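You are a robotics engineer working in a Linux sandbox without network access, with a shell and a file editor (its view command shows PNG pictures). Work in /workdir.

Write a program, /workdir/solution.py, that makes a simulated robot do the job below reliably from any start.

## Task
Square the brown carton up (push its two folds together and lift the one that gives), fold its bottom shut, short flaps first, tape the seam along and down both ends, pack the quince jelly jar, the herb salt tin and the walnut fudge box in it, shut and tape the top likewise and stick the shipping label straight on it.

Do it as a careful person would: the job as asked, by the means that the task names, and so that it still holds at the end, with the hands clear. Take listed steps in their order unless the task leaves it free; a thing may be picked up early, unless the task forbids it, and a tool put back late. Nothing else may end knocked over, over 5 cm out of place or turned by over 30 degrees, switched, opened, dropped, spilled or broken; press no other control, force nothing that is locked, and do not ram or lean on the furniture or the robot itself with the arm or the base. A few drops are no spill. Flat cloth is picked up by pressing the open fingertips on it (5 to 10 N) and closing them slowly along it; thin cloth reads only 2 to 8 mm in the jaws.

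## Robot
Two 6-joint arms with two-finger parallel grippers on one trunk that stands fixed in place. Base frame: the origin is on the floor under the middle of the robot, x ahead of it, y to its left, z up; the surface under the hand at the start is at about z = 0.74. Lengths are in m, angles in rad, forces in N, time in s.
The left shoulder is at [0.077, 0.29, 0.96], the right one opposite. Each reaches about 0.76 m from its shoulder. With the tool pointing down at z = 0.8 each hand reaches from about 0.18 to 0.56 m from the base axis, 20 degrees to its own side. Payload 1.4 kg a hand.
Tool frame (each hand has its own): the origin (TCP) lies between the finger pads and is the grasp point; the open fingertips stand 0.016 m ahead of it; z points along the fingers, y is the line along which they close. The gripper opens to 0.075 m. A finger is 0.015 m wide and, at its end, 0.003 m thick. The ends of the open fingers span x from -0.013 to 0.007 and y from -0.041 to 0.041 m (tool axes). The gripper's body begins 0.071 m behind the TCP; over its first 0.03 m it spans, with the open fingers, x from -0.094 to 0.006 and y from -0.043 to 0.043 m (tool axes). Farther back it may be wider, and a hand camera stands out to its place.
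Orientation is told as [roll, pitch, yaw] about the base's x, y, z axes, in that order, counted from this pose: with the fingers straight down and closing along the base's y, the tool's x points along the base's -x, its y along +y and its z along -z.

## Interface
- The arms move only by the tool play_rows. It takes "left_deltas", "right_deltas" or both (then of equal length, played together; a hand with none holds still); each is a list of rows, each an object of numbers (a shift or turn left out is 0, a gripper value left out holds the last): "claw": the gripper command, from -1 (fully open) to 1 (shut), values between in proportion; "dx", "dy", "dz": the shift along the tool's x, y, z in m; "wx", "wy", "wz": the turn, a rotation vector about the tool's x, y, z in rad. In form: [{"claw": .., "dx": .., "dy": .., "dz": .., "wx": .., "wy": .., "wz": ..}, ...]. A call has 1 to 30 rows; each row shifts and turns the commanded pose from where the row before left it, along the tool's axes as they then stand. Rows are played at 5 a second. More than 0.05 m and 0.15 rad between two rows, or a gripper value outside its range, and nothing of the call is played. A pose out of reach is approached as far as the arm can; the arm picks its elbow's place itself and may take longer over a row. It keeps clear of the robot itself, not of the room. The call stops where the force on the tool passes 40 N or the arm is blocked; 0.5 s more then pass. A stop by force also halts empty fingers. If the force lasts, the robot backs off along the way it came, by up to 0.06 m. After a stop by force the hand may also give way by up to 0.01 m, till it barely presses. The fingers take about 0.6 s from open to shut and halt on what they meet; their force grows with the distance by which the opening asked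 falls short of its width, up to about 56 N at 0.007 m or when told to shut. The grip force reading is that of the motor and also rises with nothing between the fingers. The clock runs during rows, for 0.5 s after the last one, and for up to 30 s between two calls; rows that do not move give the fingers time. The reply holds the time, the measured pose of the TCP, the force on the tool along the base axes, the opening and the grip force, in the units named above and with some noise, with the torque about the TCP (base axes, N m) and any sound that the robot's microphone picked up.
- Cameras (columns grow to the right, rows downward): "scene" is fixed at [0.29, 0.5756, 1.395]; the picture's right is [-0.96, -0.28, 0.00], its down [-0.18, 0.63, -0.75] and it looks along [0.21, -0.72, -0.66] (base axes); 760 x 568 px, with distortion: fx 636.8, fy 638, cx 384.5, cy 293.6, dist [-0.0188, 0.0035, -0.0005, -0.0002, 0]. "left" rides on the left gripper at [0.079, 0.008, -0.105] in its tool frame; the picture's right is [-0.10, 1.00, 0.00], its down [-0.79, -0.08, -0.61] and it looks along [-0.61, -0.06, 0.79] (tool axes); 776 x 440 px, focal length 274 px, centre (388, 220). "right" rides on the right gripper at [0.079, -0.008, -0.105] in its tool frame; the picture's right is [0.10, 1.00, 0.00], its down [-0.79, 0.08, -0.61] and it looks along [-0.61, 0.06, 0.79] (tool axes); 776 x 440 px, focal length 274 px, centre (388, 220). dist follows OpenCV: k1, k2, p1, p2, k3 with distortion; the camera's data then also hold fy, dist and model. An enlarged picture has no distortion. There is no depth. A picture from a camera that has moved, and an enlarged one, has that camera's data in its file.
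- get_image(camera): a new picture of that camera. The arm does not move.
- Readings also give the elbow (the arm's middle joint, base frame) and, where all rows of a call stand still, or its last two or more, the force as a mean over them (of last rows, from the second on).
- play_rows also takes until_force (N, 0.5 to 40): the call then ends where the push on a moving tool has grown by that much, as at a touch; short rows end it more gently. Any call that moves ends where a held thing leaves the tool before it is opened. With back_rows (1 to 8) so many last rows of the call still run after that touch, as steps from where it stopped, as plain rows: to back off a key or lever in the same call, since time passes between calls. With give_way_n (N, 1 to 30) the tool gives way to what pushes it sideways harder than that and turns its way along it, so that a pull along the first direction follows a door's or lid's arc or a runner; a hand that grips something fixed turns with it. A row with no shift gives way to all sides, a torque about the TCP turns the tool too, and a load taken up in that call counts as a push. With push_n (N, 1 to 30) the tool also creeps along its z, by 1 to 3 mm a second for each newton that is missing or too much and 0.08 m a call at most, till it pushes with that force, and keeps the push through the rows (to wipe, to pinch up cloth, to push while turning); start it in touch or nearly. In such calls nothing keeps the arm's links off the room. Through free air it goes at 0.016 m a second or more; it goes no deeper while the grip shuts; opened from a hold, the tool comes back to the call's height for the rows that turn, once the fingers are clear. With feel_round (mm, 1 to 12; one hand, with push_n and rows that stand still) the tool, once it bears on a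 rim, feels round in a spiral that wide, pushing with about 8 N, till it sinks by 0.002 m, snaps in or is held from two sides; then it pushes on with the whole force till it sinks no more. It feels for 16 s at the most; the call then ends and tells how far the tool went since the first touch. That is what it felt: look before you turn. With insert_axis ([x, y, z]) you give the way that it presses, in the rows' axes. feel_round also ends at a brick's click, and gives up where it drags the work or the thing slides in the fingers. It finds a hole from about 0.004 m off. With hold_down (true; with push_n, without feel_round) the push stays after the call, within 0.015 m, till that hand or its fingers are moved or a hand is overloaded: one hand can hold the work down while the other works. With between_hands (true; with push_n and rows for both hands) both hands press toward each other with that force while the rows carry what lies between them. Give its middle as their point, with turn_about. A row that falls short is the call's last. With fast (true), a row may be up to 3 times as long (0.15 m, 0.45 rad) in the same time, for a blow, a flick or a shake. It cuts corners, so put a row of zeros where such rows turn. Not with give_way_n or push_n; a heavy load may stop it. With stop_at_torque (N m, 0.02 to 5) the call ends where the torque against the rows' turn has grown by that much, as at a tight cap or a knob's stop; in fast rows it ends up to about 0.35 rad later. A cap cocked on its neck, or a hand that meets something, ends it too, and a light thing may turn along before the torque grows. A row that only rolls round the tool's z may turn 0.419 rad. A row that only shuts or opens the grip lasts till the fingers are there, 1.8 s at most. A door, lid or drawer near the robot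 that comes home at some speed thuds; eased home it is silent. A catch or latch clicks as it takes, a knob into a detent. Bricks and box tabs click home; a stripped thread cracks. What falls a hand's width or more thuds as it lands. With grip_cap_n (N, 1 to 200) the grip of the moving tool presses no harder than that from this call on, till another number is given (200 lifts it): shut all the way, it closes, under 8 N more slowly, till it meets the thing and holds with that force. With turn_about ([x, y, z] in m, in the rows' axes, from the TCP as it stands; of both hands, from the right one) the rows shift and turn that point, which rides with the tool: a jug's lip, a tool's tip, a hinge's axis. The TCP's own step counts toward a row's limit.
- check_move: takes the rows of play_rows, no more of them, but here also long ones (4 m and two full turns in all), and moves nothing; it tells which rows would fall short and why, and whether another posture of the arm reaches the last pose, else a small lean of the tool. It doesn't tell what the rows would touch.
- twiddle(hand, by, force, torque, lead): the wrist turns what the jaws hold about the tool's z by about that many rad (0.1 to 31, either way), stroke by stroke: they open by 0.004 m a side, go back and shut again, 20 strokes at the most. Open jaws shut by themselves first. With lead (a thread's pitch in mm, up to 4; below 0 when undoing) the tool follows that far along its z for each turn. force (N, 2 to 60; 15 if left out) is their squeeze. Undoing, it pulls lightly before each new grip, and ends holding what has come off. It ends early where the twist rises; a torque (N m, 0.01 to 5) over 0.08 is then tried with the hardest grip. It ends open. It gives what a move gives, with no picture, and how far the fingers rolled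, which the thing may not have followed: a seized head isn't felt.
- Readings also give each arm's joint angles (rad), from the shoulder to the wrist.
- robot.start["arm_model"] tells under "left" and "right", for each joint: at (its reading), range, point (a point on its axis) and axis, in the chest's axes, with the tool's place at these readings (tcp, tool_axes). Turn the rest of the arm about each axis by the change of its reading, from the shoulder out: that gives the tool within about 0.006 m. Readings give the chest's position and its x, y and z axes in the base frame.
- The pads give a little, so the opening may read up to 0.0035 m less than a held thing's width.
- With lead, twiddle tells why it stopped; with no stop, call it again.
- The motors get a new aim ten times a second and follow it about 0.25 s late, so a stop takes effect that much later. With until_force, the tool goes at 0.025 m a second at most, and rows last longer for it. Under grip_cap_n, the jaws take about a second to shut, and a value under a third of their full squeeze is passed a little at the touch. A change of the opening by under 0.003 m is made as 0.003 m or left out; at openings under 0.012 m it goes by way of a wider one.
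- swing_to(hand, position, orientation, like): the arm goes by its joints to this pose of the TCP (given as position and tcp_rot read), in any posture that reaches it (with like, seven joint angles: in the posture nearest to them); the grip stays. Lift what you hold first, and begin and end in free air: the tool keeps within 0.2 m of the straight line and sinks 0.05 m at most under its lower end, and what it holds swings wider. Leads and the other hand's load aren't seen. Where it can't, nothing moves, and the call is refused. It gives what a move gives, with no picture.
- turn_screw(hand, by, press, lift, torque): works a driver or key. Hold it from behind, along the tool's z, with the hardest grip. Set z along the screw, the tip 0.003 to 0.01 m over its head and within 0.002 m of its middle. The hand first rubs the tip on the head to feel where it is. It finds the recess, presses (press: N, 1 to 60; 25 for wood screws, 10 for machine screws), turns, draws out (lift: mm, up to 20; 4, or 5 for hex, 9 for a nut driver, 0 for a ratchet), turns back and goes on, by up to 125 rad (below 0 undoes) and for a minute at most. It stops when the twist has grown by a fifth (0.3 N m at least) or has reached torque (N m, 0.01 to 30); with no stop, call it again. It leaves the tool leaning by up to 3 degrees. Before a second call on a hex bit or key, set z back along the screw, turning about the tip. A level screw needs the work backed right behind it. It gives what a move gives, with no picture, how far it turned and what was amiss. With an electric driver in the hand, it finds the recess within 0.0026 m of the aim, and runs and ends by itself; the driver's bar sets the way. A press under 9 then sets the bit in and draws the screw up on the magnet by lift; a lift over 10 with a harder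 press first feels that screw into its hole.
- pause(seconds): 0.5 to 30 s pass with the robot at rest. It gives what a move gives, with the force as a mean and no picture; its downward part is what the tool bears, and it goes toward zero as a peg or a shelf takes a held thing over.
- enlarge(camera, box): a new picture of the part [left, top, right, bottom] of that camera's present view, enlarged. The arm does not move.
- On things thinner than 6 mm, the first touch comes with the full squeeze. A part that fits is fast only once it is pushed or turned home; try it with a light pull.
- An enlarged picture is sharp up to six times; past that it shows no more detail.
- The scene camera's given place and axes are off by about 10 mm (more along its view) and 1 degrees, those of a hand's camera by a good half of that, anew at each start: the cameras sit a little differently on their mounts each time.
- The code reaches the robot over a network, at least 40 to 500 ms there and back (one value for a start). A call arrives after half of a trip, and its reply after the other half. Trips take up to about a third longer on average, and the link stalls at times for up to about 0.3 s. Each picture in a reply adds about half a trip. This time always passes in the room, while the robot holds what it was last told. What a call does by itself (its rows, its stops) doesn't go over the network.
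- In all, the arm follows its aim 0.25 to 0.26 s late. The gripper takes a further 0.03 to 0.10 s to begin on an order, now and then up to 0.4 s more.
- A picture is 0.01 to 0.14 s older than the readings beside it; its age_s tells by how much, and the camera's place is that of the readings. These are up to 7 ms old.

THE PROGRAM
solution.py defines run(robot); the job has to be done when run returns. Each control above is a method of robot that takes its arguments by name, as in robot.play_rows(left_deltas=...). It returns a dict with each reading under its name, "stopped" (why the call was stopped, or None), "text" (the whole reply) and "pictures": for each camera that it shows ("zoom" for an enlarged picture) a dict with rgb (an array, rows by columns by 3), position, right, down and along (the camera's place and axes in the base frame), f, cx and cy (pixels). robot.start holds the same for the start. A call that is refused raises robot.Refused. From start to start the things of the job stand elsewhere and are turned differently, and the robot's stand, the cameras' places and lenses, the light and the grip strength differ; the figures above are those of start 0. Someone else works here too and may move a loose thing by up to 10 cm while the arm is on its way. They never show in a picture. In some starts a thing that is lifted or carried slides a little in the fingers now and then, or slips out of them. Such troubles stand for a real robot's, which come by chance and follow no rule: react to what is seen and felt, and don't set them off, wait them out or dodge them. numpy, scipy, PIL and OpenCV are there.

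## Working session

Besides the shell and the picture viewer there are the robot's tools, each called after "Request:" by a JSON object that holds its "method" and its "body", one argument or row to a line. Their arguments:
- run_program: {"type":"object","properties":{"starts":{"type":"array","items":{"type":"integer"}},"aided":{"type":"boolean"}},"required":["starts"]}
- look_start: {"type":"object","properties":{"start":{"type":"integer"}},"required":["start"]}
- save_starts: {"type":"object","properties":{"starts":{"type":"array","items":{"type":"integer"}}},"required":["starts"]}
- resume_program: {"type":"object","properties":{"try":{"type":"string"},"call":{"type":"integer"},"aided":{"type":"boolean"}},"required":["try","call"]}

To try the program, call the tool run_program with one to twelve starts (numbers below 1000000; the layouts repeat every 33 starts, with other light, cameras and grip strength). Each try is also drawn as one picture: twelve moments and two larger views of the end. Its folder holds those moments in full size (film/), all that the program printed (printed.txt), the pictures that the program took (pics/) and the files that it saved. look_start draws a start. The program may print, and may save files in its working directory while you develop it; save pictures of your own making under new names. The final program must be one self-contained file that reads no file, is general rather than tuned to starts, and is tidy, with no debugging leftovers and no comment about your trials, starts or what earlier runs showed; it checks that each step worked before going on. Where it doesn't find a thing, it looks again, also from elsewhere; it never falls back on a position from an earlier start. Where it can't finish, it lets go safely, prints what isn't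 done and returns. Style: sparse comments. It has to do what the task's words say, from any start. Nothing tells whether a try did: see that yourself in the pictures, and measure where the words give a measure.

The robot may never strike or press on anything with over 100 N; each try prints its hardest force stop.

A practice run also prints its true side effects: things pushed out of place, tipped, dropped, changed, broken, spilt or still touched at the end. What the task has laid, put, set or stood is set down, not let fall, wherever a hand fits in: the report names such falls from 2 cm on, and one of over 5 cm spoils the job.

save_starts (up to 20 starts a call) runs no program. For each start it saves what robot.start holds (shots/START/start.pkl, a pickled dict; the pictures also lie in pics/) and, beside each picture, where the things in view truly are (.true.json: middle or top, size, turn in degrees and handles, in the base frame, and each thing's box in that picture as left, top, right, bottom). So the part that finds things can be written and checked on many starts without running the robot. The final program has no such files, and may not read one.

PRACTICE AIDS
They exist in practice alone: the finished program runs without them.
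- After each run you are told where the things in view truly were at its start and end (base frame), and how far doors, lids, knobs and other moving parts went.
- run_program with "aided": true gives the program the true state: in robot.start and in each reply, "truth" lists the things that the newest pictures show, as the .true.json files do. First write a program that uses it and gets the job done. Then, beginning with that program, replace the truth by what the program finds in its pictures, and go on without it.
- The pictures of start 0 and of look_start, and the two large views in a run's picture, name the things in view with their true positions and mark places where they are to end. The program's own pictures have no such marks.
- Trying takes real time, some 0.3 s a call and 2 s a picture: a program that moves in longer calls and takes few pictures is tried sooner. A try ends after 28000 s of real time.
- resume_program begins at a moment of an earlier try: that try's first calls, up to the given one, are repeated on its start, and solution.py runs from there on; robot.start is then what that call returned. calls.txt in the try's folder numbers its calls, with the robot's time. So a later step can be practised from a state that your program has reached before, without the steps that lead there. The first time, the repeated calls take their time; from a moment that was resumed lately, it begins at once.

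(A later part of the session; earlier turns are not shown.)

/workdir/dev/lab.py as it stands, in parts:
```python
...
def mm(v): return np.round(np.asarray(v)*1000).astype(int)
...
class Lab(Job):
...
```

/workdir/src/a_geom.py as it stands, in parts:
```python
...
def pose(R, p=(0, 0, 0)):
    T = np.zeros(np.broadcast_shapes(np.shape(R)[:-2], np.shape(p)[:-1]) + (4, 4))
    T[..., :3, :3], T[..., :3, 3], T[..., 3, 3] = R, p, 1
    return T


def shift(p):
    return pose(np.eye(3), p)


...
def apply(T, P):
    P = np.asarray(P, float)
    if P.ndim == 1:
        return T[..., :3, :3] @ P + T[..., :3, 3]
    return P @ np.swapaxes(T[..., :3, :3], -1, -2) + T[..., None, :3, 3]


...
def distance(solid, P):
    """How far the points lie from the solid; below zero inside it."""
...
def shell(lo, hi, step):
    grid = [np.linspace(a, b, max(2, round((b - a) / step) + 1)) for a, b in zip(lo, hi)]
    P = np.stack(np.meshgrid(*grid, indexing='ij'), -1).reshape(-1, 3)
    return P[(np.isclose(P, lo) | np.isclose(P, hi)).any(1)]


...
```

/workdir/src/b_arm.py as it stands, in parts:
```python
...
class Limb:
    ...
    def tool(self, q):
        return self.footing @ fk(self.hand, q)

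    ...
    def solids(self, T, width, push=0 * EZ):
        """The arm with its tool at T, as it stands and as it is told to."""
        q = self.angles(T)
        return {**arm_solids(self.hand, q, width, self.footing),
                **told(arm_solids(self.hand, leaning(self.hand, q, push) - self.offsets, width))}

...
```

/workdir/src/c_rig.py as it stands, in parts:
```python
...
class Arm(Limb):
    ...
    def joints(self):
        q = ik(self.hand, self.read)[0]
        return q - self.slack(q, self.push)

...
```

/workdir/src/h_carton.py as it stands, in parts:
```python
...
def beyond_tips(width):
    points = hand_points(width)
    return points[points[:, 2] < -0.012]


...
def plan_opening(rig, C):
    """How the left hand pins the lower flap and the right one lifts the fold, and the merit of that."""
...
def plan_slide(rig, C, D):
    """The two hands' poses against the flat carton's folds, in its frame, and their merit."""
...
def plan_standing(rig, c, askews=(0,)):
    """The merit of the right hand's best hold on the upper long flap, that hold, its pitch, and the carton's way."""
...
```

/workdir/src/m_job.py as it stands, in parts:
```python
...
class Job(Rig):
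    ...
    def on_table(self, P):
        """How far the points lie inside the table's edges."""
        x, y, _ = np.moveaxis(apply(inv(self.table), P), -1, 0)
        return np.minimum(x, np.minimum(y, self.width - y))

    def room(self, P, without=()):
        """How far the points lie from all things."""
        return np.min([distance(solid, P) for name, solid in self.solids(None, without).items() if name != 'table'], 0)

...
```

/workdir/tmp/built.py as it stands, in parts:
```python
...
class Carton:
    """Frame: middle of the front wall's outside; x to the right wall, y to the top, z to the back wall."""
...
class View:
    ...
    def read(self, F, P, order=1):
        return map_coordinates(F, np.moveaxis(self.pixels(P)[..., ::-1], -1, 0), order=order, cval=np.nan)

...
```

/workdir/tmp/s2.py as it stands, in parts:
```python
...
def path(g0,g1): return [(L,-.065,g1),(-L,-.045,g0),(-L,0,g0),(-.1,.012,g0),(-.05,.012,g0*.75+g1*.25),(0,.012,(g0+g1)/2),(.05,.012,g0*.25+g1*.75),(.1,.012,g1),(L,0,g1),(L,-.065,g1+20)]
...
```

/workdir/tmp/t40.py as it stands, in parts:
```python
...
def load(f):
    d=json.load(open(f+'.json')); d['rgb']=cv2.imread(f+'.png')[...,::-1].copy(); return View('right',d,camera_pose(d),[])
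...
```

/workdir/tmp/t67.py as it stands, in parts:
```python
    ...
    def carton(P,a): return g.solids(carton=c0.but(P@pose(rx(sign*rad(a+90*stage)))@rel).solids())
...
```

```bash
cd /workdir; cat > tmp/p7.py <<'EOF'
import sys,os; os.environ['DRY']='1'; sys.path.insert(0,'/workdir/dev')
from lab import *
import __main__, lab
__main__.__dict__.update({k:v for k,v in lab.__dict__.items() if not k.startswith('__')})
g=Lab.__new__(Lab); g.__dict__.update(pickle.load(open(f'/workdir/runs/{sys.argv[1]}.pkl','rb')))
C=g.carton.frame; print(C.round(3), deg(g.carton.angle), g.movable, {k:mm(v[:2,3]) for k,v in g.places.items()})
print(*[deg(g[h].offsets).round(1) for h in HANDS])
for x,y,t in [(0,0,0),(-.025,0,0),(0,-.03,0),(.025,0,0),(0,0,-10),(0,0,10),(-.025,-.03,0),(-.025,0,-10),(-.025,0,10),(0,.03,0),(-.025,.03,0)]:
    D=shift([x,y,0])@C@shift(EX*.07)@pose(rz(rad(t)))@shift(-EX*.07)
    pin,pad,m=plan_opening(g,D)
    print(x,y,t,'open %.2f'%m, None if pin is None else pin[:3,2].round(2),'stand %.2f'%plan_standing(g,Carton(D,rad(45)))[0],'slide %.2f'%plan_slide(g,C,D)[1], 'table %.3f'%g.on_table(apply(D, [[.022, -.14, 0], [.26, -.072, 0]])).min(),'room %.3f'%g.room(apply(D, shell([-.11, -.127, .005], [.255, .127, .005], .03)), g.movable).min())
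EOF
python tmp/p7.py 090_start115/mark_half
```

```text
[[-0.035  0.999  0.     0.51 ]
 [-0.999 -0.035  0.    -0.133]
 [ 0.     0.     1.     0.74 ]
 [ 0.     0.     0.     1.   ]] 12.111819894050774 {'tin', 'carton', 'box', 'jar'} {'gun': array([ 321, -518]), 'box': array([322,  96]), 'jar': array([412, 136]), 'tin': array([412, 138]), 'label': array([550,  40])}
[-0.6  1.7 -1.  -2.7 -2.1 -3.9] [-0.4  0.4  0.3 -1.1 -1.7  0.6]
0 0 0 open 1.00 [ 0.31  0.54 -0.78] stand -0.01 slide -0.00 table 0.114 room -0.002
-0.025 0 0 open 0.95 [ 0.31  0.54 -0.78] stand 0.15 slide -0.00 table 0.089 room 0.001
0 -0.03 0 open 0.98 [ 0.31  0.54 -0.78] stand 0.03 slide -0.02 table 0.113 room 0.027
0.025 0 0 open 1.00 [ 0.31  0.54 -0.78] stand -1.01 slide -0.01 table 0.139 room -0.001
0 0 -10 open 1.00 [ 0.31  0.54 -0.78] stand -0.28 slide -0.06 table 0.126 room 0.012
0 0 10 open 1.00 [ 0.31  0.54 -0.78] stand -0.31 slide -0.00 table 0.106 room -0.005
-0.025 -0.03 0 open 0.18 [ 0.31  0.54 -0.78] stand 0.76 slide -0.00 table 0.088 room 0.028
-0.025 0 -10 open 1.00 [ 0.31  0.54 -0.78] stand 0.71 slide -0.03 table 0.101 room 0.017
-0.025 0 10 open 1.00 [ 0.31  0.54 -0.78] stand -0.31 slide -0.00 table 0.081 room -0.005
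0 0.03 0 open 1.00 [ 0.31  0.54 -0.78] stand -0.37 slide -0.00 table 0.115 room -0.005
-0.025 0.03 0 open 1.00 [ 0.31  0.54 -0.78] stand -0.30 slide -0.00 table 0.090 room -0.005
```

```bash
cd /workdir; grep -h -E "\(squeezed\)|\(slid\)|slide_flat" runs/090_start*/log.txt | cut -c1-170
```

```text
[71 164s] slide_flat? [ 440 -220  746] yaw=-63 up=0.00 wall=2.0  | err=[ 1.8 -0.2 -0.3] rot=[-0.   0.   0.3] wall+0.0  slr:0.88/1.0 
[76 172s] (squeezed) [ 439 -217  746] yaw=-63 up=0.00 wall=2.0  l:[-107    0   -2] e=[ 0 -1 -1] r:[255   0   5] e=[-5 -1 -2]
[78 177s] (slid) [ 465 -219  747] yaw=-83 up=-0.00 wall=2.0  l:[-106   -2   -2] e=[4 0 0] r:[252   1   6] e=[-5 -1 -2]
[83 180s] slide_flat [ 464 -219  746] yaw=-83 up=0.00 wall=2.0  | err=[-0.7  1.1 -0.3] rot=[-0.   0.   0.8] wall+0.0  slr:0.74/1.2 
[114 220s] slide_flat? [ 491 -271  746] yaw=-98 up=-0.00 wall=2.0  | err=[-2.5  2.8 -0.2] rot=[-0.1 -0.1  0.8] wall+0.0  slr:0.63/1.3 
[121 228s] (squeezed) [ 493 -253  746] yaw=-98 up=0.00 wall=2.0  l:[-71 -10  13] e=[24 -6  3] r:[256  -4   4] e=[-16  -1  -1]
[123 231s] (slid) [ 501 -219  746] yaw=-93 up=-0.00 wall=2.0  l:[-56 -19  26] e=[32  4 15] r:[256  -4   4] e=[-21  -7  -2]
[128 234s] slide_flat [ 501 -219  746] yaw=-93 up=0.00 wall=2.0  | err=[-1.  -1.  -0.2] rot=[-0.1  0.1 -0.3] wall+0.0  slr:0.54/1.3 
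[71 161s] slide_flat? [ 421 -286  746] yaw=-83 up=0.00 wall=2.0  | err=[-0.4  0.5 -0.2] rot=[-0.1 -0.  -0.1] wall+0.0  slr:0.70/1.2 
[78 172s] (squeezed) [ 421 -284  746] yaw=-83 up=0.00 wall=2.0  l:[-106   -6    0] e=[ 3 -6  0] r:[253  -1   4] e=[-5  0 -1]
[80 175s] (slid) [ 436 -235  746] yaw=-82 up=0.00 wall=2.0  l:[-60  12  16] e=[29  2 15] r:[255  -2   7] e=[-23  -6   1]
[85 178s] slide_flat [ 436 -234  746] yaw=-82 up=0.00 wall=2.0  | err=[-0.4 -0.2 -0.1] rot=[-0.1 -0.  -0.1] wall+0.0  slr:0.64/1.1 
[128 239s] slide_flat? [ 444 -226  764] yaw=-78 up=-0.00 wall=15.9  | err=[-5.1 -2.6 -0.3] rot=[-0.1 -0.1  0.3] wall-0.1 rb+7 fb+9 slr:0.68/3.4 
[132 246s] (squeezed) [ 446 -232  763] yaw=-78 up=0.00 wall=15.6  l:[-107  -12    1] e=[ 9 -5  1] r:[248  -8   3] e=[-3 -2 -1]
[134 249s] (slid) [ 445 -251  766] yaw=-90 up=0.00 wall=17.2  l:[-105  -14    1] e=[10  1  4] r:[246  -7   7] e=[-6 -4 -1]
[139 253s] slide_flat [ 445 -251  765] yaw=-90 up=0.00 wall=17.2  | err=[-1.2  0.5 -1.7] rot=[0.  0.  0.1] wall-1.1  slr:0.77/2.0 
[87 185s] slide_flat? [ 500 -300  746] yaw=-78 up=0.00 wall=2.0  | err=[ 0.   1.9 -0.3] rot=[-0.   0.  -0.4] wall+0.0  slr:0.61/1.4 
[94 196s] (squeezed) [ 500 -297  746] yaw=-78 up=0.00 wall=2.0  l:[-111   -8    0] e=[-1 -9 -1] r:[255  -4   5] e=[-2 -2 -1]
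[96 199s] (slid) [ 480 -299  746] yaw=-89 up=0.00 wall=2.0  l:[-109  -10    0] e=[ 2 -3 -3] r:[252  -4   6] e=[-5 -1 -2]
[101 202s] slide_flat [ 479 -299  746] yaw=-88 up=0.00 wall=2.0  | err=[ 0.3 -0.3 -0.3] rot=[-0.   0.  -0.3] wall+0.0  slr:0.61/1.4 
[60 131s] slide_flat? [ 551 -255  746] yaw=-64 up=0.00 wall=2.0  | err=[ 0.9 -0.4 -0.2] rot=[-0.1 -0.   0.2] wall+0.0  slr:0.78/1.2 
[67 139s] (squeezed) [ 552 -256  746] yaw=-64 up=0.00 wall=2.0  l:[-107   -5    0] e=[ 4 -5  0] r:[254  -1   6] e=[-2 -2 -1]
[69 143s] (slid) [ 544 -251  746] yaw=-82 up=-0.00 wall=2.0  l:[-88   7  11] e=[16 -3 10] r:[252  -1   6] e=[-11  -4  -1]
[74 146s] slide_flat [ 544 -248  746] yaw=-82 up=-0.00 wall=2.0  | err=[ 1.2 -0.7 -0.2] rot=[-0.1 -0.1  0.2] wall+0.0  slr:0.53/1.5 
[85 191s] slide_flat? [ 379 -213  746] yaw=-97 up=0.00 wall=2.0  | err=[-1.9 -4.6 -0.3] rot=[-0.   0.   0.4] wall+0.0  slr:0.70/1.3 
[92 203s] (squeezed) [ 379 -212  747] yaw=-97 up=0.00 wall=2.0  l:[-107   -8   -2] e=[-1 -6 -1] r:[256  -1   4] e=[-5  0 -1]
[94 207s] (slid) [ 433 -179  749] yaw=-98 up=-0.01 wall=2.0  l:[-105   -8   -2] e=[ 2 -2  1] r:[256  -1   4] e=[-3  0  1]
[99 211s] slide_flat [ 432 -181  746] yaw=-98 up=0.00 wall=2.0  | err=[-2.8 -4.8 -0.3] rot=[-0.   0.1  0.4] wall+0.0  slr:0.65/1.3 
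[72 141s] slide_flat? [ 431 -170  746] yaw=-85 up=-0.00 wall=2.0  | err=[ 0.5 -0.4 -0.2] rot=[-0.1 -0.  -0.2] wall+0.0  slr:0.90/1.1 
[76 147s] (squeezed) [ 431 -169  746] yaw=-85 up=0.00 wall=2.0  l:[-107   -4   -2] e=[ 2 -5 -1] r:[254   0   3] e=[-4  1 -1]
[78 149s] (slid) [ 457 -167  748] yaw=-86 up=-0.01 wall=2.0  l:[-105   -4   -1] e=[3 0 1] r:[254   1   4] e=[-4 -1 -1]
[83 152s] slide_flat [ 456 -167  746] yaw=-86 up=0.00 wall=2.0  | err=[-0.8  0.  -0.3] rot=[-0.   0.   0.2] wall+0.0  slr:0.86/1.2 
[88 163s] slide_flat? [ 482 -113  746] yaw=-59 up=0.00 wall=2.0  | err=[ 1.1 -0.9 -0.2] rot=[-0.1 -0.  -0.8] wall+0.0  slr:0.88/1.2 
[95 172s] (squeezed) [ 483 -115  746] yaw=-59 up=0.00 wall=2.0  l:[-106    3    2] e=[5 0 3] r:[253  -4   4] e=[-2 -3 -1]
[97 174s] (slid) [ 461 -113  746] yaw=-59 up=0.00 wall=2.0  l:[-106    2    2] e=[6 5 1] r:[253  -4   4] e=[-1 -1 -1]
[102 177s] slide_flat [ 461 -111  746] yaw=-59 up=0.00 wall=2.0  | err=[ 0.1 -0.9 -0.3] rot=[-0.   0.  -0.5] wall+0.0  slr:0.84/1.1 
```

```bash
cd /workdir; cat tmp/t53.py; grep -n "pins, cost" tmp/src_bak11/h_carton.py tmp/src_bak12/h_carton.py; grep -h -E "\(pin |\(touch|\((18|36|58|103) |open_up " runs/090_start{134,135,142,146}/log.txt | sed -E 's/ up=[-0-9.]+//' | cut -c1-130 | head -90
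```

```text
import sys,os,glob,re; sys.path.insert(0,'/workdir/dev')
from lab import *
import __main__, lab
__main__.__dict__.update({k:v for k,v in lab.__dict__.items() if not k.startswith('__')})
def gapof(T,C=np.eye(4)): return min(distance(Carton(C,rad(a)).solids()[str(BACK)],apply(T,beyond_tips(0))).min() for a in range(20,75,2))*1000
R=axes([.4,.62,-1],-EX); print('default',gapof(on_strip(-.123,.004)@pose(R,-R@TIP)))
for d in sorted(glob.glob('/workdir/runs/08[79]_*')):
    out=[]
    with open(d+'/joints.pkl','rb') as fh:
        while True:
            try: out.append(pickle.load(fh))
            except EOFError: break
    g=Lab.__new__(Lab); g.__dict__.update(pickle.load(open(d+'/mark_s1.pkl','rb')))
    L=open(d+'/log.txt').read().split('\n'); fit=None; k=0
    for l in L:
        m=re.match(r'\[(\d+) \d+s\] (\S+)',l)
        if not m: continue
        n=int(m[1])
        if m[2]=='open_up?': fit=n; segs=[]
        if m[2]=='(touch)': r=[r for r in out if r['hand']=='left' and r['n']<=n][-1]; T=g['left'].tool(r['at']); C=pickle.load(open(f'{d}/fit_{fit:03}.pkl','rb'))[-1].frame
        if re.match(r'\((18|36|58|103)',m[2]): segs.append(re.search(r'wall=([\d.]+)',l)[1])
        if m[2]=='open_up' and k<3:
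            k+=1; X=inv(C)@T; print(d[-12:],n,'z',X[:3,2].round(2),'x',X[:3,0].round(2),'gap',round(gapof(X)),segs,re.search(r'wall=([\d.]+)',l)[1])
tmp/src_bak11/h_carton.py:36:    pins, cost = touch_options(TIP, axes([.4, .62, -1], -EX), (EX, 7), ([0, .85, .53], 30), (EZ, 12))
tmp/src_bak12/h_carton.py:36:    pins, cost = touch_options(TIP, axes([.4, .62, -1], -EX), (EX, 7), ([0, .85, .53], 30), (EZ, 12))
[80 165s] (pin -0.1270 0.0029) [ 428 -254  746] yaw=-96 wall=2.0  l:[  26 -125    6] e=[3 1 2] r:[255 -72  40] e=[-2 -2  0]
[85 171s] (pin -0.1250 0.0034) [ 430 -256  746] yaw=-95 wall=2.0  l:[  28 -125   12] e=[7 1 8] r:[253 -76  39] e=[-2 -3 -1]
[90 177s] (pin -0.1270 0.0063) [ 429 -255  746] yaw=-95 wall=2.0  l:[  25 -128    5] e=[4 0 1] r:[254 -75  39] e=[-2 -3 -1]
[95 182s] (pin -0.1226 0.0036) [ 432 -258  746] yaw=-95 wall=2.0  l:[  26 -124   12] e=[8 1 8] r:[251 -80  38] e=[-2 -3 -1]
[100 188s] (pin -0.1246 0.0046) [ 432 -257  746] yaw=-95 wall=2.0  l:[  22 -128    5] e=[ 4 -1  1] r:[251 -80  38] e=[-2 -4 -2]
[105 194s] (pin -0.1213 0.0029) [ 432 -257  746] yaw=-95 wall=2.0  l:[  22 -125    6] e=[4 0 2] r:[251 -81  38] e=[-2 -4 -2]
[110 201s] (touch) [ 432 -257  746] yaw=-95 wall=2.0  l:[  22 -125    7] e=[4 0 3] r:[251 -78   8] e=[5 0 4]
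[112 204s] (18 0.0068 0.0033) [ 435 -249  765] yaw=-95 wall=16.4  l:[  26 -121    5] e=[0 6 3] r:[243 -79  39] e=[ 0 -1 -3]
[114 206s] (36 0.0084 0.0063) [ 438 -238  783] yaw=-95 wall=32.0 lb=3 l:[  26 -122    5] e=[-1  7  3] r:[226 -80  75] e=[ 6  2 -3]
[116 208s] (58 0.0120 0.0190) [ 443 -222  798] yaw=-93 wall=45.5 lb=4 rb=4 l:[  27 -122    6] e=[-2 11  4] r:[202 -82  98] e=[ 16 
[125 220s] open_up [ 441 -242  765] yaw=-94 wall=16.5  | err=[ 1.9  0.2 -0.1] rot=[-0.1 -0.2  0.1] wall+0.3  slr:0.65/1.7 
[133 234s] (pin -0.1210 0.0000) [ 441 -242  764] yaw=-94 wall=16.4  l:[  27 -119    5] e=[4 0 2] r:[250 -71  75] e=[-1 -1  0]
[139 242s] (touch) [ 442 -242  766] yaw=-94 wall=18.1  l:[  28 -119    7] e=[5 1 3] r:[236 -75  38] e=[-8 -6 -3]
[141 244s] (36 0.0065 0.0085) [ 446 -226  791] yaw=-94 wall=40.4  l:[  28 -117    7] e=[2 6 3] r:[210 -75  85] e=[-7 -3  5]
[143 246s] (58 0.0120 0.0184) [ 452 -214  802] yaw=-92 wall=44.8 lb=5 l:[  29 -117    5] e=[ 1 12  5] r:[200 -77  92] e=[ 15   6 -
[152 258s] open_up [ 452 -234  765] yaw=-93 wall=17.1  | err=[1.4 0.3 0.3] rot=[-0.1 -0.1 -0.1] wall+0.5 fb-7 slr:0.64/1.8 
[160 272s] (pin -0.1210 0.0000) [ 452 -234  765] yaw=-93 wall=17.1  l:[  27 -118    5] e=[4 1 1] r:[249 -73  77] e=[-1 -2 -1]
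[165 279s] (touch) [ 453 -232  768] yaw=-93 wall=20.0  l:[  28 -118    6] e=[6 1 2] r:[234 -77  40] e=[-9 -6 -3]
[167 282s] (36 0.0010 0.0151) [ 453 -217  793] yaw=-92 wall=42.6  l:[  28 -118    6] e=[6 1 2] r:[200 -79  84] e=[-14  -8   4]
[169 284s] (58 0.0037 0.0062) [ 457 -202  806] yaw=-91 wall=55.0  l:[  28 -119    5] e=[5 4 2] r:[178 -80 103] e=[ 0 -4 -5]
[171 286s] (103 0.0042 0.0068) [ 459 -145  814] yaw=-91 wall=102.2 rb=4 l:[  28 -119    6] e=[5 4 2] r:[ 84 -83 128] e=[ 2 -7 -1]
[180 298s] open_up [ 458 -212  794] yaw=-91 wall=44.5  | err=[ 1.8  5.9 -1.1] rot=[-0.1  0.  -0.1] wall-1.0  slr:0.56/2.2 BAD
[76 188s] (pin -0.1270 0.0001) [ 444 -240  746] yaw=-90 wall=2.0  l:[  23 -125    6] e=[2 2 3] r:[254 -74  39] e=[-2 -2 -1]
[82 198s] (touch) [ 444 -239  746] yaw=-90 wall=2.1  l:[  25 -124    8] e=[4 4 4] r:[250 -75   9] e=[ 2 -2  4]
[84 201s] (18 0.0077 0.0050) [ 446 -230  765] yaw=-90 wall=16.9  l:[  28 -119    8] e=[ 0 10  4] r:[242 -75  41] e=[-4 -3 -3]
[86 204s] (36 0.0096 0.0031) [ 447 -220  783] yaw=-90 wall=32.9  l:[  28 -118    8] e=[-1 12  4] r:[224 -76  77] e=[ 2 -1 -2]
[88 207s] (58 0.0124 0.0168) [ 450 -205  798] yaw=-88 wall=45.2 lb=4 l:[  30 -118    7] e=[-1 15  5] r:[201 -78  97] e=[ 14   3 -1
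[97 221s] open_up [ 450 -225  765] yaw=-89 wall=17.2  | err=[ 0.5  5.2 -1.9] rot=[ 0.1 -0.1  0.1] wall-1.1 fb-6 slr:0.54/2.1 
[105 239s] (pin -0.1210 0.0000) [ 450 -225  765] yaw=-89 wall=17.2  l:[  24 -121    6] e=[ 3 -1  2] r:[244 -74  73] e=[-2 -3  0]
[110 248s] (touch) [ 450 -224  767] yaw=-89 wall=18.8  l:[  26 -121    7] e=[4 0 3] r:[231 -81  36] e=[-12  -8  -4]
[112 251s] (36 0.0007 0.0174) [ 450 -209  792] yaw=-89 wall=42.4  l:[  26 -121    7] e=[4 0 3] r:[198 -83  83] e=[-17 -10   4]
[121 266s] open_up [ 451 -225  765] yaw=-89 wall=17.1  | err=[-0.4  2.3 -5.2] rot=[-0.1  0.1 -0.3] wall-4.1 rb+9 slr:0.56/2.1 
[129 284s] (pin -0.1210 0.0000) [ 452 -225  765] yaw=-89 wall=17.1  l:[  25 -121    6] e=[3 0 2] r:[247 -76  66] e=[-2 -2 -1]
[134 292s] (touch) [ 452 -225  765] yaw=-89 wall=17.1  l:[  26 -121    7] e=[4 1 3] r:[229 -83  30] e=[-16 -10  -2]
[136 296s] (36 0.0006 0.0175) [ 452 -209  793] yaw=-89 wall=42.4  l:[  26 -121    8] e=[4 1 4] r:[198 -83  83] e=[-17  -9   4]
[145 311s] open_up [ 453 -225  765] yaw=-88 wall=17.0  | err=[-0.4  4.1 -5.1] rot=[-0.1  0.  -0. ] wall-3.9 rb+8 slr:0.57/2.1 BAD
[153 328s] (pin -0.1210 0.0000) [ 454 -225  765] yaw=-88 wall=17.0  l:[  23 -122    6] e=[2 0 2] r:[246 -74  66] e=[-2 -1 -1]
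[158 336s] (touch) [ 454 -225  765] yaw=-88 wall=17.0  l:[  25 -122    7] e=[3 0 3] r:[229 -84  30] e=[-16 -11  -2]
[160 340s] (36 0.0010 0.0168) [ 454 -209  793] yaw=-88 wall=42.2  l:[  25 -121    7] e=[4 1 3] r:[198 -83  83] e=[-16  -9   3]
[169 355s] open_up [ 456 -225  765] yaw=-88 wall=17.1  | err=[-0.3  2.4 -5.1] rot=[-0.1 -0.  -0.3] wall-4.0 rb+9 slr:0.54/2.2 
[177 373s] (pin -0.1210 0.0000) [ 456 -225  765] yaw=-88 wall=17.1  l:[  24 -123    6] e=[ 2 -1  2] r:[247 -75  66] e=[-2 -2 -1]
[182 381s] (touch) [ 457 -225  765] yaw=-88 wall=17.0  l:[  25 -122    7] e=[3 0 3] r:[229 -82  30] e=[-17  -8  -2]
[184 385s] (36 0.0006 0.0160) [ 456 -210  792] yaw=-88 wall=41.9  l:[  25 -122    7] e=[4 0 3] r:[199 -82  81] e=[-16  -8   2]
[193 400s] open_up [ 458 -226  765] yaw=-88 wall=17.0  | err=[-0.3  4.6 -5.1] rot=[-0.1 -0.  -0.1] wall-3.9 rb+9 slr:0.55/2.1 BAD
[201 417s] (pin -0.1210 0.0000) [ 459 -227  764] yaw=-88 wall=16.7  l:[  24 -123    6] e=[ 3 -1  2] r:[244 -75  65] e=[-3 -1 -1]
[206 425s] (touch) [ 459 -227  765] yaw=-88 wall=16.9  l:[  26 -123    7] e=[5 0 3] r:[229 -85  29] e=[-16 -11  -3]
[208 429s] (36 0.0005 0.0188) [ 459 -210  793] yaw=-88 wall=42.9  l:[  26 -123    7] e=[5 1 3] r:[196 -84  83] e=[-18 -10   4]
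[217 444s] open_up [ 460 -227  765] yaw=-88 wall=17.1  | err=[-1.4  6.  -4.3] rot=[-0.1  0.   0.2] wall-3.4  slr:0.58/2.0 BAD
[225 461s] (pin -0.1210 0.0000) [ 460 -227  765] yaw=-88 wall=17.1  l:[  24 -122    6] e=[ 3 -1  2] r:[244 -74  68] e=[-3 -2 -1]
[230 470s] (touch) [ 461 -227  765] yaw=-88 wall=17.2  l:[  25 -122    7] e=[4 0 3] r:[228 -83  30] e=[-15 -11  -3]
[232 473s] (36 0.0008 0.0188) [ 461 -210  793] yaw=-88 wall=43.4  l:[  26 -122    7] e=[4 0 3] r:[195 -84  84] e=[-18 -11   3]
[244 500s] open_up [ 462 -227  765] yaw=-88 wall=17.5  | err=[ 0.7  1.4 -0.9] rot=[ 0.1 -0.   0.1] wall-0.6  slr:0.45/2.5 slrr:0.6
[252 516s] (pin -0.1210 0.0000) [ 463 -227  765] yaw=-88 wall=17.3  l:[  23 -124    6] e=[ 2 -2  2] r:[246 -73  75] e=[-3 -1  0]
[259 527s] (touch) [ 464 -227  767] yaw=-88 wall=19.3  l:[  25 -123    7] e=[ 4 -1  3] r:[229 -83  36] e=[-12  -9  -5]
[261 531s] (36 0.0010 0.0156) [ 464 -211  793] yaw=-87 wall=42.5  l:[  25 -123    7] e=[ 4 -1  3] r:[197 -84  82] e=[-15  -9   2]
[263 533s] (58 0.0033 0.0076) [ 466 -196  805] yaw=-86 wall=55.2 rb=3 l:[  24 -124    4] e=[3 2 3] r:[175 -86 102] e=[-1 -5 -6]
[265 537s] (103 0.0043 0.0082) [ 463 -138  814] yaw=-86 wall=102.7 rb=6 l:[  25 -124    7] e=[4 3 3] r:[ 81 -88 127] e=[ 1 -8 -2]
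[277 563s] open_up [ 468 -203  796] yaw=-86 wall=46.9  | err=[ 1.6  2.4 -0.2] rot=[-0.1 -0.1  0.1] wall-0.2  slr:0.41/2.6 slrr:0.5
[108 226s] (pin -0.1270 0.0058) [ 432 -181  746] yaw=-98 wall=2.0  l:[  25 -129    4] e=[ 2 -2  1] r:[262 -74  40] e=[ 0 -1  0]
[113 233s] (pin -0.1229 0.0021) [ 435 -184  746] yaw=-97 wall=2.0  l:[  27 -126   12] e=[7 1 8] r:[259 -79  40] e=[ 0 -1  0]
[118 240s] (pin -0.1249 0.0049) [ 435 -184  746] yaw=-97 wall=2.0  l:[  22 -129    4] e=[ 2 -1  1] r:[260 -79  40] e=[ 0 -1  0]
[123 247s] (pin -0.1215 0.0026) [ 436 -184  746] yaw=-97 wall=2.0  l:[  22 -126    5] e=[ 2 -1  1] r:[259 -80  40] e=[ 1 -1  0]
[129 257s] (touch) [ 436 -184  746] yaw=-98 wall=2.2  l:[  23 -125    6] e=[3 0 2] r:[251 -77   9] e=[4 2 4]
[131 260s] (18 0.0062 0.0039) [ 439 -175  765] yaw=-98 wall=16.3  l:[  26 -122    5] e=[0 6 3] r:[243 -79  39] e=[-1  2 -3]
[133 262s] (36 0.0078 0.0129) [ 443 -167  780] yaw=-97 wall=28.7 lb=4 l:[  27 -123    4] e=[-1  7  3] r:[231 -79  68] e=[ 8  7 -8]
[135 265s] (58 0.0116 0.0193) [ 449 -148  798] yaw=-96 wall=45.3 lb=4 rb=3 l:[  28 -123    6] e=[-3 11  3] r:[203 -82  97] e=[ 16 
[144 279s] open_up [ 447 -167  765] yaw=-96 wall=17.0  | err=[ 0.2  3.7 -5.2] rot=[-0.1  0.  -0.4] wall-4.0 fb-9 slr:0.64/1.7 BAD
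[152 296s] (pin -0.1210 0.0000) [ 447 -168  765] yaw=-96 wall=16.9  l:[  26 -126    4] e=[ 2 -1  1] r:[248 -70  69] e=[0 4 2]
[158 305s] (touch) [ 448 -168  765] yaw=-96 wall=16.9  l:[  28 -127    5] e=[ 4 -1  1] r:[235 -85  32] e=[-13  -9   0]
[160 308s] (36 0.0014 0.0134) [ 450 -153  791] yaw=-96 wall=40.9  l:[  28 -127    5] e=[ 4 -1  1] r:[205 -86  82] e=[-12  -8   3]
[162 311s] (58 0.0049 0.0051) [ 455 -136  808] yaw=-94 wall=54.1  l:[  29 -127    3] e=[4 3 2] r:[181 -87 103] e=[ 0 -3 -4]
[164 314s] (103 0.0069 0.0019) [463 -76 815] yaw=-93 wall=101.7 rb=4 l:[  29 -127    5] e=[3 5 2] r:[ 87 -88 129] e=[ 0 -2  0]
[173 327s] open_up [ 459 -142  796] yaw=-93 wall=45.5  | err=[-0.5  5.6 -1.1] rot=[-0.1 -0.  -0.2] wall-0.9  slr:0.58/2.0 
[78 180s] (pin -0.1270 0.0058) [ 450 -146  746] yaw=-79 wall=2.0  l:[  26 -126    5] e=[2 1 2] r:[256 -73  38] e=[-1 -2 -2]
[83 187s] (pin -0.1229 0.0034) [ 454 -149  746] yaw=-78 wall=2.0  l:[  26 -124   12] e=[8 1 8] r:[251 -79  38] e=[-2 -2 -2]
[88 194s] (pin -0.1249 0.0056) [ 453 -149  746] yaw=-78 wall=2.0  l:[  21 -127    5] e=[2 1 2] r:[251 -79  37] e=[-3 -3 -3]
[93 201s] (pin -0.1210 0.0024) [ 457 -151  746] yaw=-78 wall=2.0  l:[  23 -124   12] e=[8 2 8] r:[246 -83  37] e=[-3 -3 -3]
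[98 208s] (pin -0.1230 0.0054) [ 456 -150  746] yaw=-78 wall=2.0  l:[  18 -127    5] e=[2 0 1] r:[247 -82  37] e=[-3 -3 -3]
[103 216s] (pin -0.1192 0.0029) [ 459 -152  746] yaw=-78 wall=2.0  l:[  20 -125   11] e=[7 1 8] r:[244 -86  37] e=[-4 -3 -3]
[108 223s] (pin -0.1212 0.0051) [ 459 -152  746] yaw=-78 wall=2.0  l:[  15 -127    5] e=[2 0 1] r:[244 -86  36] e=[-4 -3 -4]
[113 230s] (pin -0.1177 0.0026) [ 462 -154  746] yaw=-77 wall=2.0  l:[  16 -124   12] e=[7 1 8] r:[240 -90  36] e=[-4 -3 -4]
[134 266s] (pin -0.1270 0.0061) [ 462 -155  746] yaw=-77 wall=2.0  l:[  19 -128    2] e=[-3 -2 -1] r:[259 -68  39] e=[ 1  2 -1]
[139 273s] (pin -0.1227 0.0009) [ 465 -156  746] yaw=-77 wall=2.0  l:[  16 -125    4] e=[-3 -1  1] r:[258 -70  39] e=[ 2  3 -1]
[145 283s] (touch) [ 465 -156  746] yaw=-77 wall=2.0  l:[  19 -126    6] e=[-1 -2  2] r:[250 -74   9] e=[4 0 4]
[147 287s] (18 0.0026 0.0062) [ 466 -150  764] yaw=-76 wall=16.5  l:[  19 -126    5] e=[-2  0  2] r:[245 -75  44] e=[5 4 1]
[149 289s] (36 0.0041 0.0079) [ 466 -138  784] yaw=-75 wall=33.4  l:[  19 -127    6] e=[-3  1  2] r:[224 -80  79] e=[8 3 0]
[151 292s] (58 0.0057 0.0131) [ 463 -119  802] yaw=-75 wall=52.7  l:[  19 -127    6] e=[-3  3  2] r:[191 -80 114] e=[13  6  4]
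[153 295s] (103 0.0059 0.0028) [447 -61 815] yaw=-74 wall=102.6 rb=3 l:[  19 -127    6] e=[-3  3  2] r:[ 81 -85 130] e=[-1 -3  1]
[162 309s] open_up [ 465 -125  796] yaw=-74 wall=46.3  | err=[-1.9  2.4 -1.2] rot=[-0.  -0.1  0.3] wall-0.9  slr:0.60/2.1 
```

```bash
cd /workdir; cat src/g_seeing.py
```

```text
# ---------------------------------------------------------------- seeing the things

# Weights on a view's colours under which each kind of surface stands out from the table by about 1.
CARDBOARD, LIT_CARDBOARD = (1, 4.4, .6), (0, 1.5, 1.2)
PURPLE, GOLD, GREEN, RED, LIGHT = (0, -1.5, 0), (-.5, 1.5, 1), (-2.5, .3, 0), (1, -1, 0), (0, -.5, 1)
FLAT = rad(2)


def plate(T, lo, hi, z):
    return box(T, [*lo, z - 1e-4], [*hi, z])


def disc(T, radius, z):
    return cylinder(T, radius, z - 1e-4, z)


def flat_carton(x):
    panels = Carton(planar(*x), FLAT).panels()
    return [([plate(T, lo[:2], hi[:2], lo[2]) for name, T, lo, hi in panels if np.ravel(name)[0] in ('left', 'back')],
             LIT_CARDBOARD)]


def appearance(name):
    """The model of a loose thing, by its x, y and yaw."""
    def model(x):
        T = planar(*x)
        if name == 'box':
            return [(list(solids_of(name, T).values()), PURPLE)]
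        if name == 'jar':
            return [([disc(T, .0235, .073)], GOLD)]
        if name == 'tin':
            return [([disc(T, .0265, .059)], (0, 0, 1.3)), ([cylinder(T, .0255, 0, .04)], GREEN)]
        if name == 'gun':
            handle = box(T, [-.149, -.027, .014], [-.026, -.007, .044])
            return [([handle, disc(T @ shift([.037, .008, 0]), .0365, .053)], RED)]
        return [([plate(T, -LABEL / 2, LABEL / 2, LABEL_HEIGHT)], LIGHT)]
    return model


SYMMETRY = {'box': np.pi, 'jar': 0, 'tin': 0, 'gun': 2 * np.pi, 'label': np.pi}


def find(views, name, middle, radius):
    """Looks for a thing all over a disc. Returns its x, y and yaw, and the share of its outline that is there."""
    model, step = appearance(name), 0.008
    yaws = np.arange(0, SYMMETRY[name] + 1e-6, rad(8 if name == 'gun' else 15))
    x = scan(views, model, [(*middle, yaw) for yaw in yaws], radius, step)[0]
    return fit(views, model, x, (.02, .02, .2 if SYMMETRY[name] else 1e-6))[:2]


def find_flat(views):
    """The flat carton's x, y and yaw; the slots between its flaps tell which way round it lies."""
    def sheet(x):
        return [([plate(planar(*x), [-.177, -.125], [.177, .125], .01)], CARDBOARD)]

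    def slot_darkness(x):
        P = np.stack(np.meshgrid(np.arange(.02, .06, .002), np.arange(.065, .11, .005), [.011]), -1)[:, :, 0]
        light = np.array([view.read(view.colour[..., 2], apply(planar(*x), P * [1, end, 1])).mean(0)
                          for view in views for end in ENDS.values()])
        return np.nansum(np.median(light, 1) - light.min(1))

    x, score = scan(views[::2], sheet, [(.45, -.17, yaw) for yaw in rad(np.arange(0, 180, 8))], 0.3, 0.016)
    need(score > 0.3, 'the flat carton is not to be seen')
    x = fit(views, sheet, x, (.03, .03, .2), (.02, .012))[0]
    ways = [np.r_[x[:2] - rz(yaw)[:2, 0] * SHORT / 2, yaw] for yaw in (x[2], x[2] - np.pi)]
    return fit(views, flat_carton, max(ways, key=slot_darkness), (.03, .03, .2))[0]


def fit_carton(views, c, radius):
    """Fits the carton's place and folds. Returns it, the share of its outline that is there, and the error left."""
    middle, flat = c.middle(), c.angle == FLAT
    loose = [(name, end) for name in CREASE for end in ENDS if not flat and c.flaps.get((name, end)) != np.pi / 2]
    stiff = flat or len(loose) < 8
    spread = [.02, .02, .15, 1e-4 if flat else .02 if stiff else .15]
    spread += [.2 if end == 'bottom' else .06 for _, end in loose]

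    def shaped(x):
        return c.but(planar(*x[:3], 0) @ shift(-middle * [1, 1, 0]) @ c.frame, c.angle + x[3] * (not flat),
                     {key: c.flaps.get(key, 0) + bend for key, bend in zip(loose, x[4:])})

    def model(x):
        s = shaped(x)
        if flat:
            return flat_carton([*s.frame[:2, 3], heading(s.frame[:3, 0])])
        return [(list(s.solids().values()), CARDBOARD)]

    x = np.r_[middle[:2], np.zeros(len(spread) - 2)]
    if radius:
        for turns, reach, step in ((np.arange(-40, 41, 8), radius, .015), (np.arange(-8, 9, 4), .04, .008)):
            x = scan(views, model, [x + turn * np.eye(len(x))[2] for turn in rad(turns)], reach, step)[0]
    x, share, errors = fit(views, model, x, spread, (.02, .012, .008, .005, .004))
    return shaped(x), share, np.linalg.norm(errors[:4] * [1, 1, .1, .07])


def short_of_flap(view, C, tip):
    """How far the flat carton's upper flap begins beyond a fingertip, along the carton's y."""
    eye, tip = apply(inv(C), [view.eye, tip])
    level = eye + (tip - eye) * (eye[2] - 0.0095) / (eye[2] - tip[2])
    offsets = np.arange(-160, 141) / 4000
    P = apply(C, level + np.stack(np.meshgrid(np.arange(-.04, -.009, .002), offsets, [0]), -1)[:, :, 0])
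    light, tan = (np.ma.masked_invalid(view.read(view.tinted(tint), P)).mean(1).filled(np.nan)
                  for tint in ((0, 0, 1), (0, 3, .5)))
    line = np.minimum(np.roll(light, 8), np.roll(light, -8)) - light
    score = line + np.roll(line, 30) + np.roll(tan, 18) - np.roll(tan, 42)
    return offsets[45 + np.nan_to_num(score[45:-10], nan=-9).argmax()]


def plan_view(views, things):
    """Cells on the table's plane, and how much lighter than the table each mostly looks (nan at known things)."""
    cells = np.stack(np.meshgrid(np.arange(10, 90) / 100, np.arange(-100, 55) / 100, [TABLE]), -1)[:, :, 0]
    known = [solid for solids in things.values() for solid in solids.values()]
    away = np.min([distance(solid, cells + EZ * z) for solid in known for z in (.005, .03)], 0)
    beside = np.min([distance(solid, cells) for solid in things['carton'].values()], 0) < 0.06
    layers = []
    for camera in {view.camera for view in views}:
        light = np.array([np.where(pierces(known, view.eye, cells.reshape(-1, 3) - view.eye).reshape(away.shape),
                                   np.nan, view.read(view.tinted((0, 1, 1), 1.5), cells, 0))
                          for view in views if view.camera == camera])
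        layers += list(light - np.nanmedian(light[:, beside & (away > 0.02)]))
    return cells, np.where(away > 0.025, np.ma.median(np.ma.masked_invalid(layers), 0).filled(np.nan), np.nan)


def map_table(views, things, middle):
    """A frame on the table's right front corner (x to the back), its width, and boxes round unknown things on it."""
    cells, light = plan_view(views, things)
    along, deep = np.meshgrid(np.arange(-100, 101) / 100, np.arange(-35, 36) / 100)

    def turned(yaw):
        P = apply(planar(*middle, yaw), np.stack([deep, along, 0 * deep], -1))
        return map_coordinates(light, (P - cells[0, 0])[..., 1::-1].transpose(2, 0, 1) * 100, order=1, cval=np.nan)

    def edge(F):
        step = np.nansum(np.clip(F[:-2] - F[2:], -0.25, 0.25), 1)
        return step.max(), step.argmax() + 1

    yaw = max(rad(np.arange(-60, 60, 1.0)), key=lambda yaw: edge(turned(yaw)[:30, 50:150])[0])
    F = turned(yaw)
    front = edge(F[:30, 50:150])[1]
    right, left = (1 - edge(side[:70])[1] / 100 for side in (F[front:].T, F[front:].T[::-1]))
    table, others = planar(*middle, yaw) @ shift([deep[front, 0], -right, 0]), {}
    P = apply(inv(table), cells)
    on = (P[..., 0] > 0.03) & (P[..., 1] > 0.03) & (P[..., 1] < right + left - 0.03) & (cells[..., 0] > 0.2)
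    odd = cv2.morphologyEx(np.uint8(on & ((light > 0.6) | (light < -0.45))), cv2.MORPH_OPEN, np.ones((5, 5)))
    count, patches = cv2.connectedComponents(odd)
    for k in range(1, count):
        lo, hi = P[patches == k].min(0), P[patches == k].max(0)
        others[k] = box(table, lo, hi + EZ * min((hi - lo).max() / 2, 0.2))
    return table, right + left, others
```

```bash
cd /workdir; cat > tmp/t55.py <<'EOF'
import sys,os,glob,re; sys.path.insert(0,'/workdir/dev')
from lab import *
import __main__, lab
__main__.__dict__.update({k:v for k,v in lab.__dict__.items() if not k.startswith('__')})
FINE=np.vstack([beyond_tips(0)])
def gapof(T,name,A=range(20,104,2)): 
    d=[distance(Carton(np.eye(4),rad(a)).solids()[str(name)],apply(T,FINE)).min() for a in A]; return f'{min(d)*1000:.0f}@{A[int(np.argmin(d))]}'
for d in sorted(glob.glob('/workdir/runs/08[79]_*')+glob.glob('/workdir/runs/090_*')):
    out=[]
    with open(d+'/joints.pkl','rb') as fh:
        while True:
            try: out.append(pickle.load(fh))
            except EOFError: break
    g=Lab.__new__(Lab); g.__dict__.update(pickle.load(open(d+'/mark_s1.pkl','rb')))
    L=open(d+'/log.txt').read().split('\n'); fit=None; k=0; X=None
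    for l in L:
        m=re.match(r'\[(\d+) \d+s\] (\S+)',l)
        if not m: continue
        n=int(m[1])
        if m[2]=='open_up?': fit=n; segs=[]
        if m[2]=='(touch)': r=[r for r in out if r['hand']=='left' and r['n']<=n][-1]; T=g['left'].tool(r['at']); C=pickle.load(open(f'{d}/fit_{fit:03}.pkl','rb'))[-1].frame; X=inv(C)@T
        if m[2]=='(36': X[:3,3]+=np.array(re.search(r'l:\[([-\d ]+)\]',l)[1].split(),float)/1000-apply(X,TIP)
        if re.match(r'\((18|36|58|103)',m[2]): segs.append(re.search(r'wall=([\d.]+)',l)[1])
        if m[2]=='open_up' and k<1 and X is not None:
            k+=1; print(d[-12:],'z',X[:3,2].round(2),'x',X[:3,0].round(2),'tip',mm(apply(X,TIP)),'back',gapof(X,BACK),'left',gapof(X,('left','bottom')),*segs)
EOF
python tmp/t55.py
```

```text
/087_start41 z [ 0.35  0.5  -0.8 ] x [-0.94  0.2  -0.28] tip [  26 -110    4] back -1@42 left -1@28 16.4 32.9 54.1 100.3
/087_start43 z [-0.06  0.42 -0.9 ] x [-0.97 -0.23 -0.04] tip [  26 -122    4] back -2@50 left 5@22 2.0 2.1
/087_start52 z [ 0.33  0.5  -0.8 ] x [-0.94  0.17 -0.28] tip [  25 -124    6] back 3@38 left 4@40 16.8 33.0 53.5 102.2
/087_start53 z [ 0.34  0.39 -0.86] x [-0.94  0.14 -0.31] tip [  24 -125    3] back -1@42 left 0@40 16.5 32.0 39.6
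/087_start56 z [ 0.33  0.5  -0.8 ] x [-0.94  0.18 -0.28] tip [  25 -119    5] back 1@38 left -0@40 18.0 33.4 53.4 101.8
/087_start59 z [ 0.33  0.51 -0.8 ] x [-0.94  0.17 -0.28] tip [  26 -121    6] back 1@38 left 2@40 16.8 32.1 52.4 100.6
/087_start60 z [ 0.33  0.5  -0.8 ] x [-0.94  0.18 -0.28] tip [  26 -122    6] back 1@38 left 2@40 16.2 33.8 53.7 102.4
/087_start61 z [ 0.42  0.49 -0.76] x [-0.91  0.22 -0.36] tip [  22 -123    6] back 6@40 left 2@42 16.1 30.7 50.8 99.0
/087_start62 z [ 0.34  0.5  -0.8 ] x [-0.94  0.17 -0.29] tip [  24 -127    4] back 6@38 left 6@40 16.0 32.6 53.3 101.5
/087_start63 z [ 0.47  0.43 -0.77] x [-0.88  0.32 -0.36] tip [  22 -128    6] back 9@40 left 2@42 21.7 36.9 54.1 103.6
/087_start64 z [ 0.34  0.5  -0.8 ] x [-0.94  0.18 -0.28] tip [  24 -122    6] back 2@40 left 2@40 16.3 32.2 51.9 100.2
/087_start65 z [ 0.43  0.48 -0.76] x [-0.9   0.23 -0.37] tip [  24 -124    5] back 6@40 left 2@42 15.3 30.7 53.6 101.3
089_start101 z [ 0.34  0.39 -0.85] x [-0.94  0.14 -0.31] tip [  27 -125    4] back -1@42 left -0@38 16.5 31.7 39.2
089_start108 z [ 0.33  0.5  -0.8 ] x [-0.94  0.18 -0.28] tip [  25 -128    6] back 7@38 left 8@40 16.1 31.8
089_start109 z [ 0.73  0.14 -0.67] x [-0.64  0.48 -0.6 ] tip [  25 -124    4] back -2@42 left -2@32 2.0
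089_start110 z [ 0.4   0.32 -0.86] x [-0.89  0.34 -0.29] tip [  22 -128    5] back -1@40 left -1@92 14.8 31.3 39.9
089_start112 z [ 0.33  0.51 -0.8 ] x [-0.94  0.18 -0.28] tip [  25 -123    8] back 3@40 left 4@40 14.7 30.5 50.7 98.6
089_start113 z [ 0.12  0.52 -0.85] x [-0.99  0.07 -0.1 ] tip [  22 -126    3] back 5@36 left 8@36 16.5 32.9 51.4 101.2
089_start114 z [ 0.33  0.5  -0.8 ] x [-0.94  0.18 -0.28] tip [  59 -132    2] back 8@34 left 20@30 2.0 2.0 2.0 2.0
089_start115 z [ 0.34  0.5  -0.8 ] x [-0.94  0.19 -0.29] tip [  25 -126    5] back 5@38 left 6@40 2.0
089_start116 z [ 0.43  0.48 -0.77] x [-0.9   0.22 -0.37] tip [  26 -127    6] back 8@40 left 5@40 15.7 31.7 52.1 102.2
089_start118 z [ 0.33  0.5  -0.8 ] x [-0.94  0.17 -0.29] tip [  27 -125    6] back 4@38 left 5@40 15.0 32.4 53.2 102.1
089_start119 z [ 0.34  0.39 -0.86] x [-0.94  0.14 -0.31] tip [  26 -125    5] back -2@40 left 0@40 16.8 31.9 39.1
090_start110 z [ 0.37  0.51 -0.78] x [-0.92  0.12 -0.36] tip [  27 -126    5] back 7@40 left 7@40 15.1 32.3 53.0 101.7
090_start114 z [ 0.32  0.55 -0.77] x [-0.95  0.19 -0.26] tip [  24 -126    4] back 10@38 left 11@40 16.7 30.8 52.3 100.8
090_start115 z [ 0.33  0.55 -0.77] x [-0.94  0.19 -0.27] tip [  24 -126    7] back 10@40 left 11@40 15.6 31.5 50.0
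090_start117 z [ 0.68  0.28 -0.68] x [-0.71  0.48 -0.51] tip [  24 -126    6] back 7@42 left -2@54 15.2 32.7 47.6
090_start134 z [ 0.68  0.28 -0.68] x [-0.71  0.47 -0.52] tip [  26 -122    5] back 5@44 left -2@28 16.4 32.0 45.5
090_start135 z [ 0.65  0.35 -0.68] x [-0.76  0.4  -0.52] tip [  28 -118    8] back 2@44 left -2@34 16.9 32.9 45.2
090_start136 z [ 0.52  0.49 -0.7 ] x [-0.85  0.29 -0.43] tip [  27 -128    6] back 14@40 left 8@42 17.0 33.0 53.5 102.4
090_start137 z [ 0.51  0.5  -0.7 ] x [-0.86  0.28 -0.43] tip [  27 -125    5] back 12@40 left 6@40 17.4 33.6 53.2 102.1
090_start142 z [ 0.67  0.28 -0.68] x [-0.71  0.48 -0.51] tip [  27 -123    4] back 5@42 left -2@52 16.3 28.7 45.3
090_start146 z [ 0.36  0.51 -0.78] x [-0.93  0.12 -0.35] tip [  19 -127    6] back 8@40 left 8@42 16.5 33.4 52.7 102.6
090_start152 z [ 0.37  0.5  -0.78] x [-0.92  0.12 -0.36] tip [  26 -125    4] back 6@40 left 6@40 19.6 36.6 53.7 102.6
090_start157 z [ 0.33  0.5  -0.8 ] x [-0.93  0.34 -0.17] tip [  23 -129    4] back 12@38 left 10@38 15.9 32.6 53.4 102.4
```

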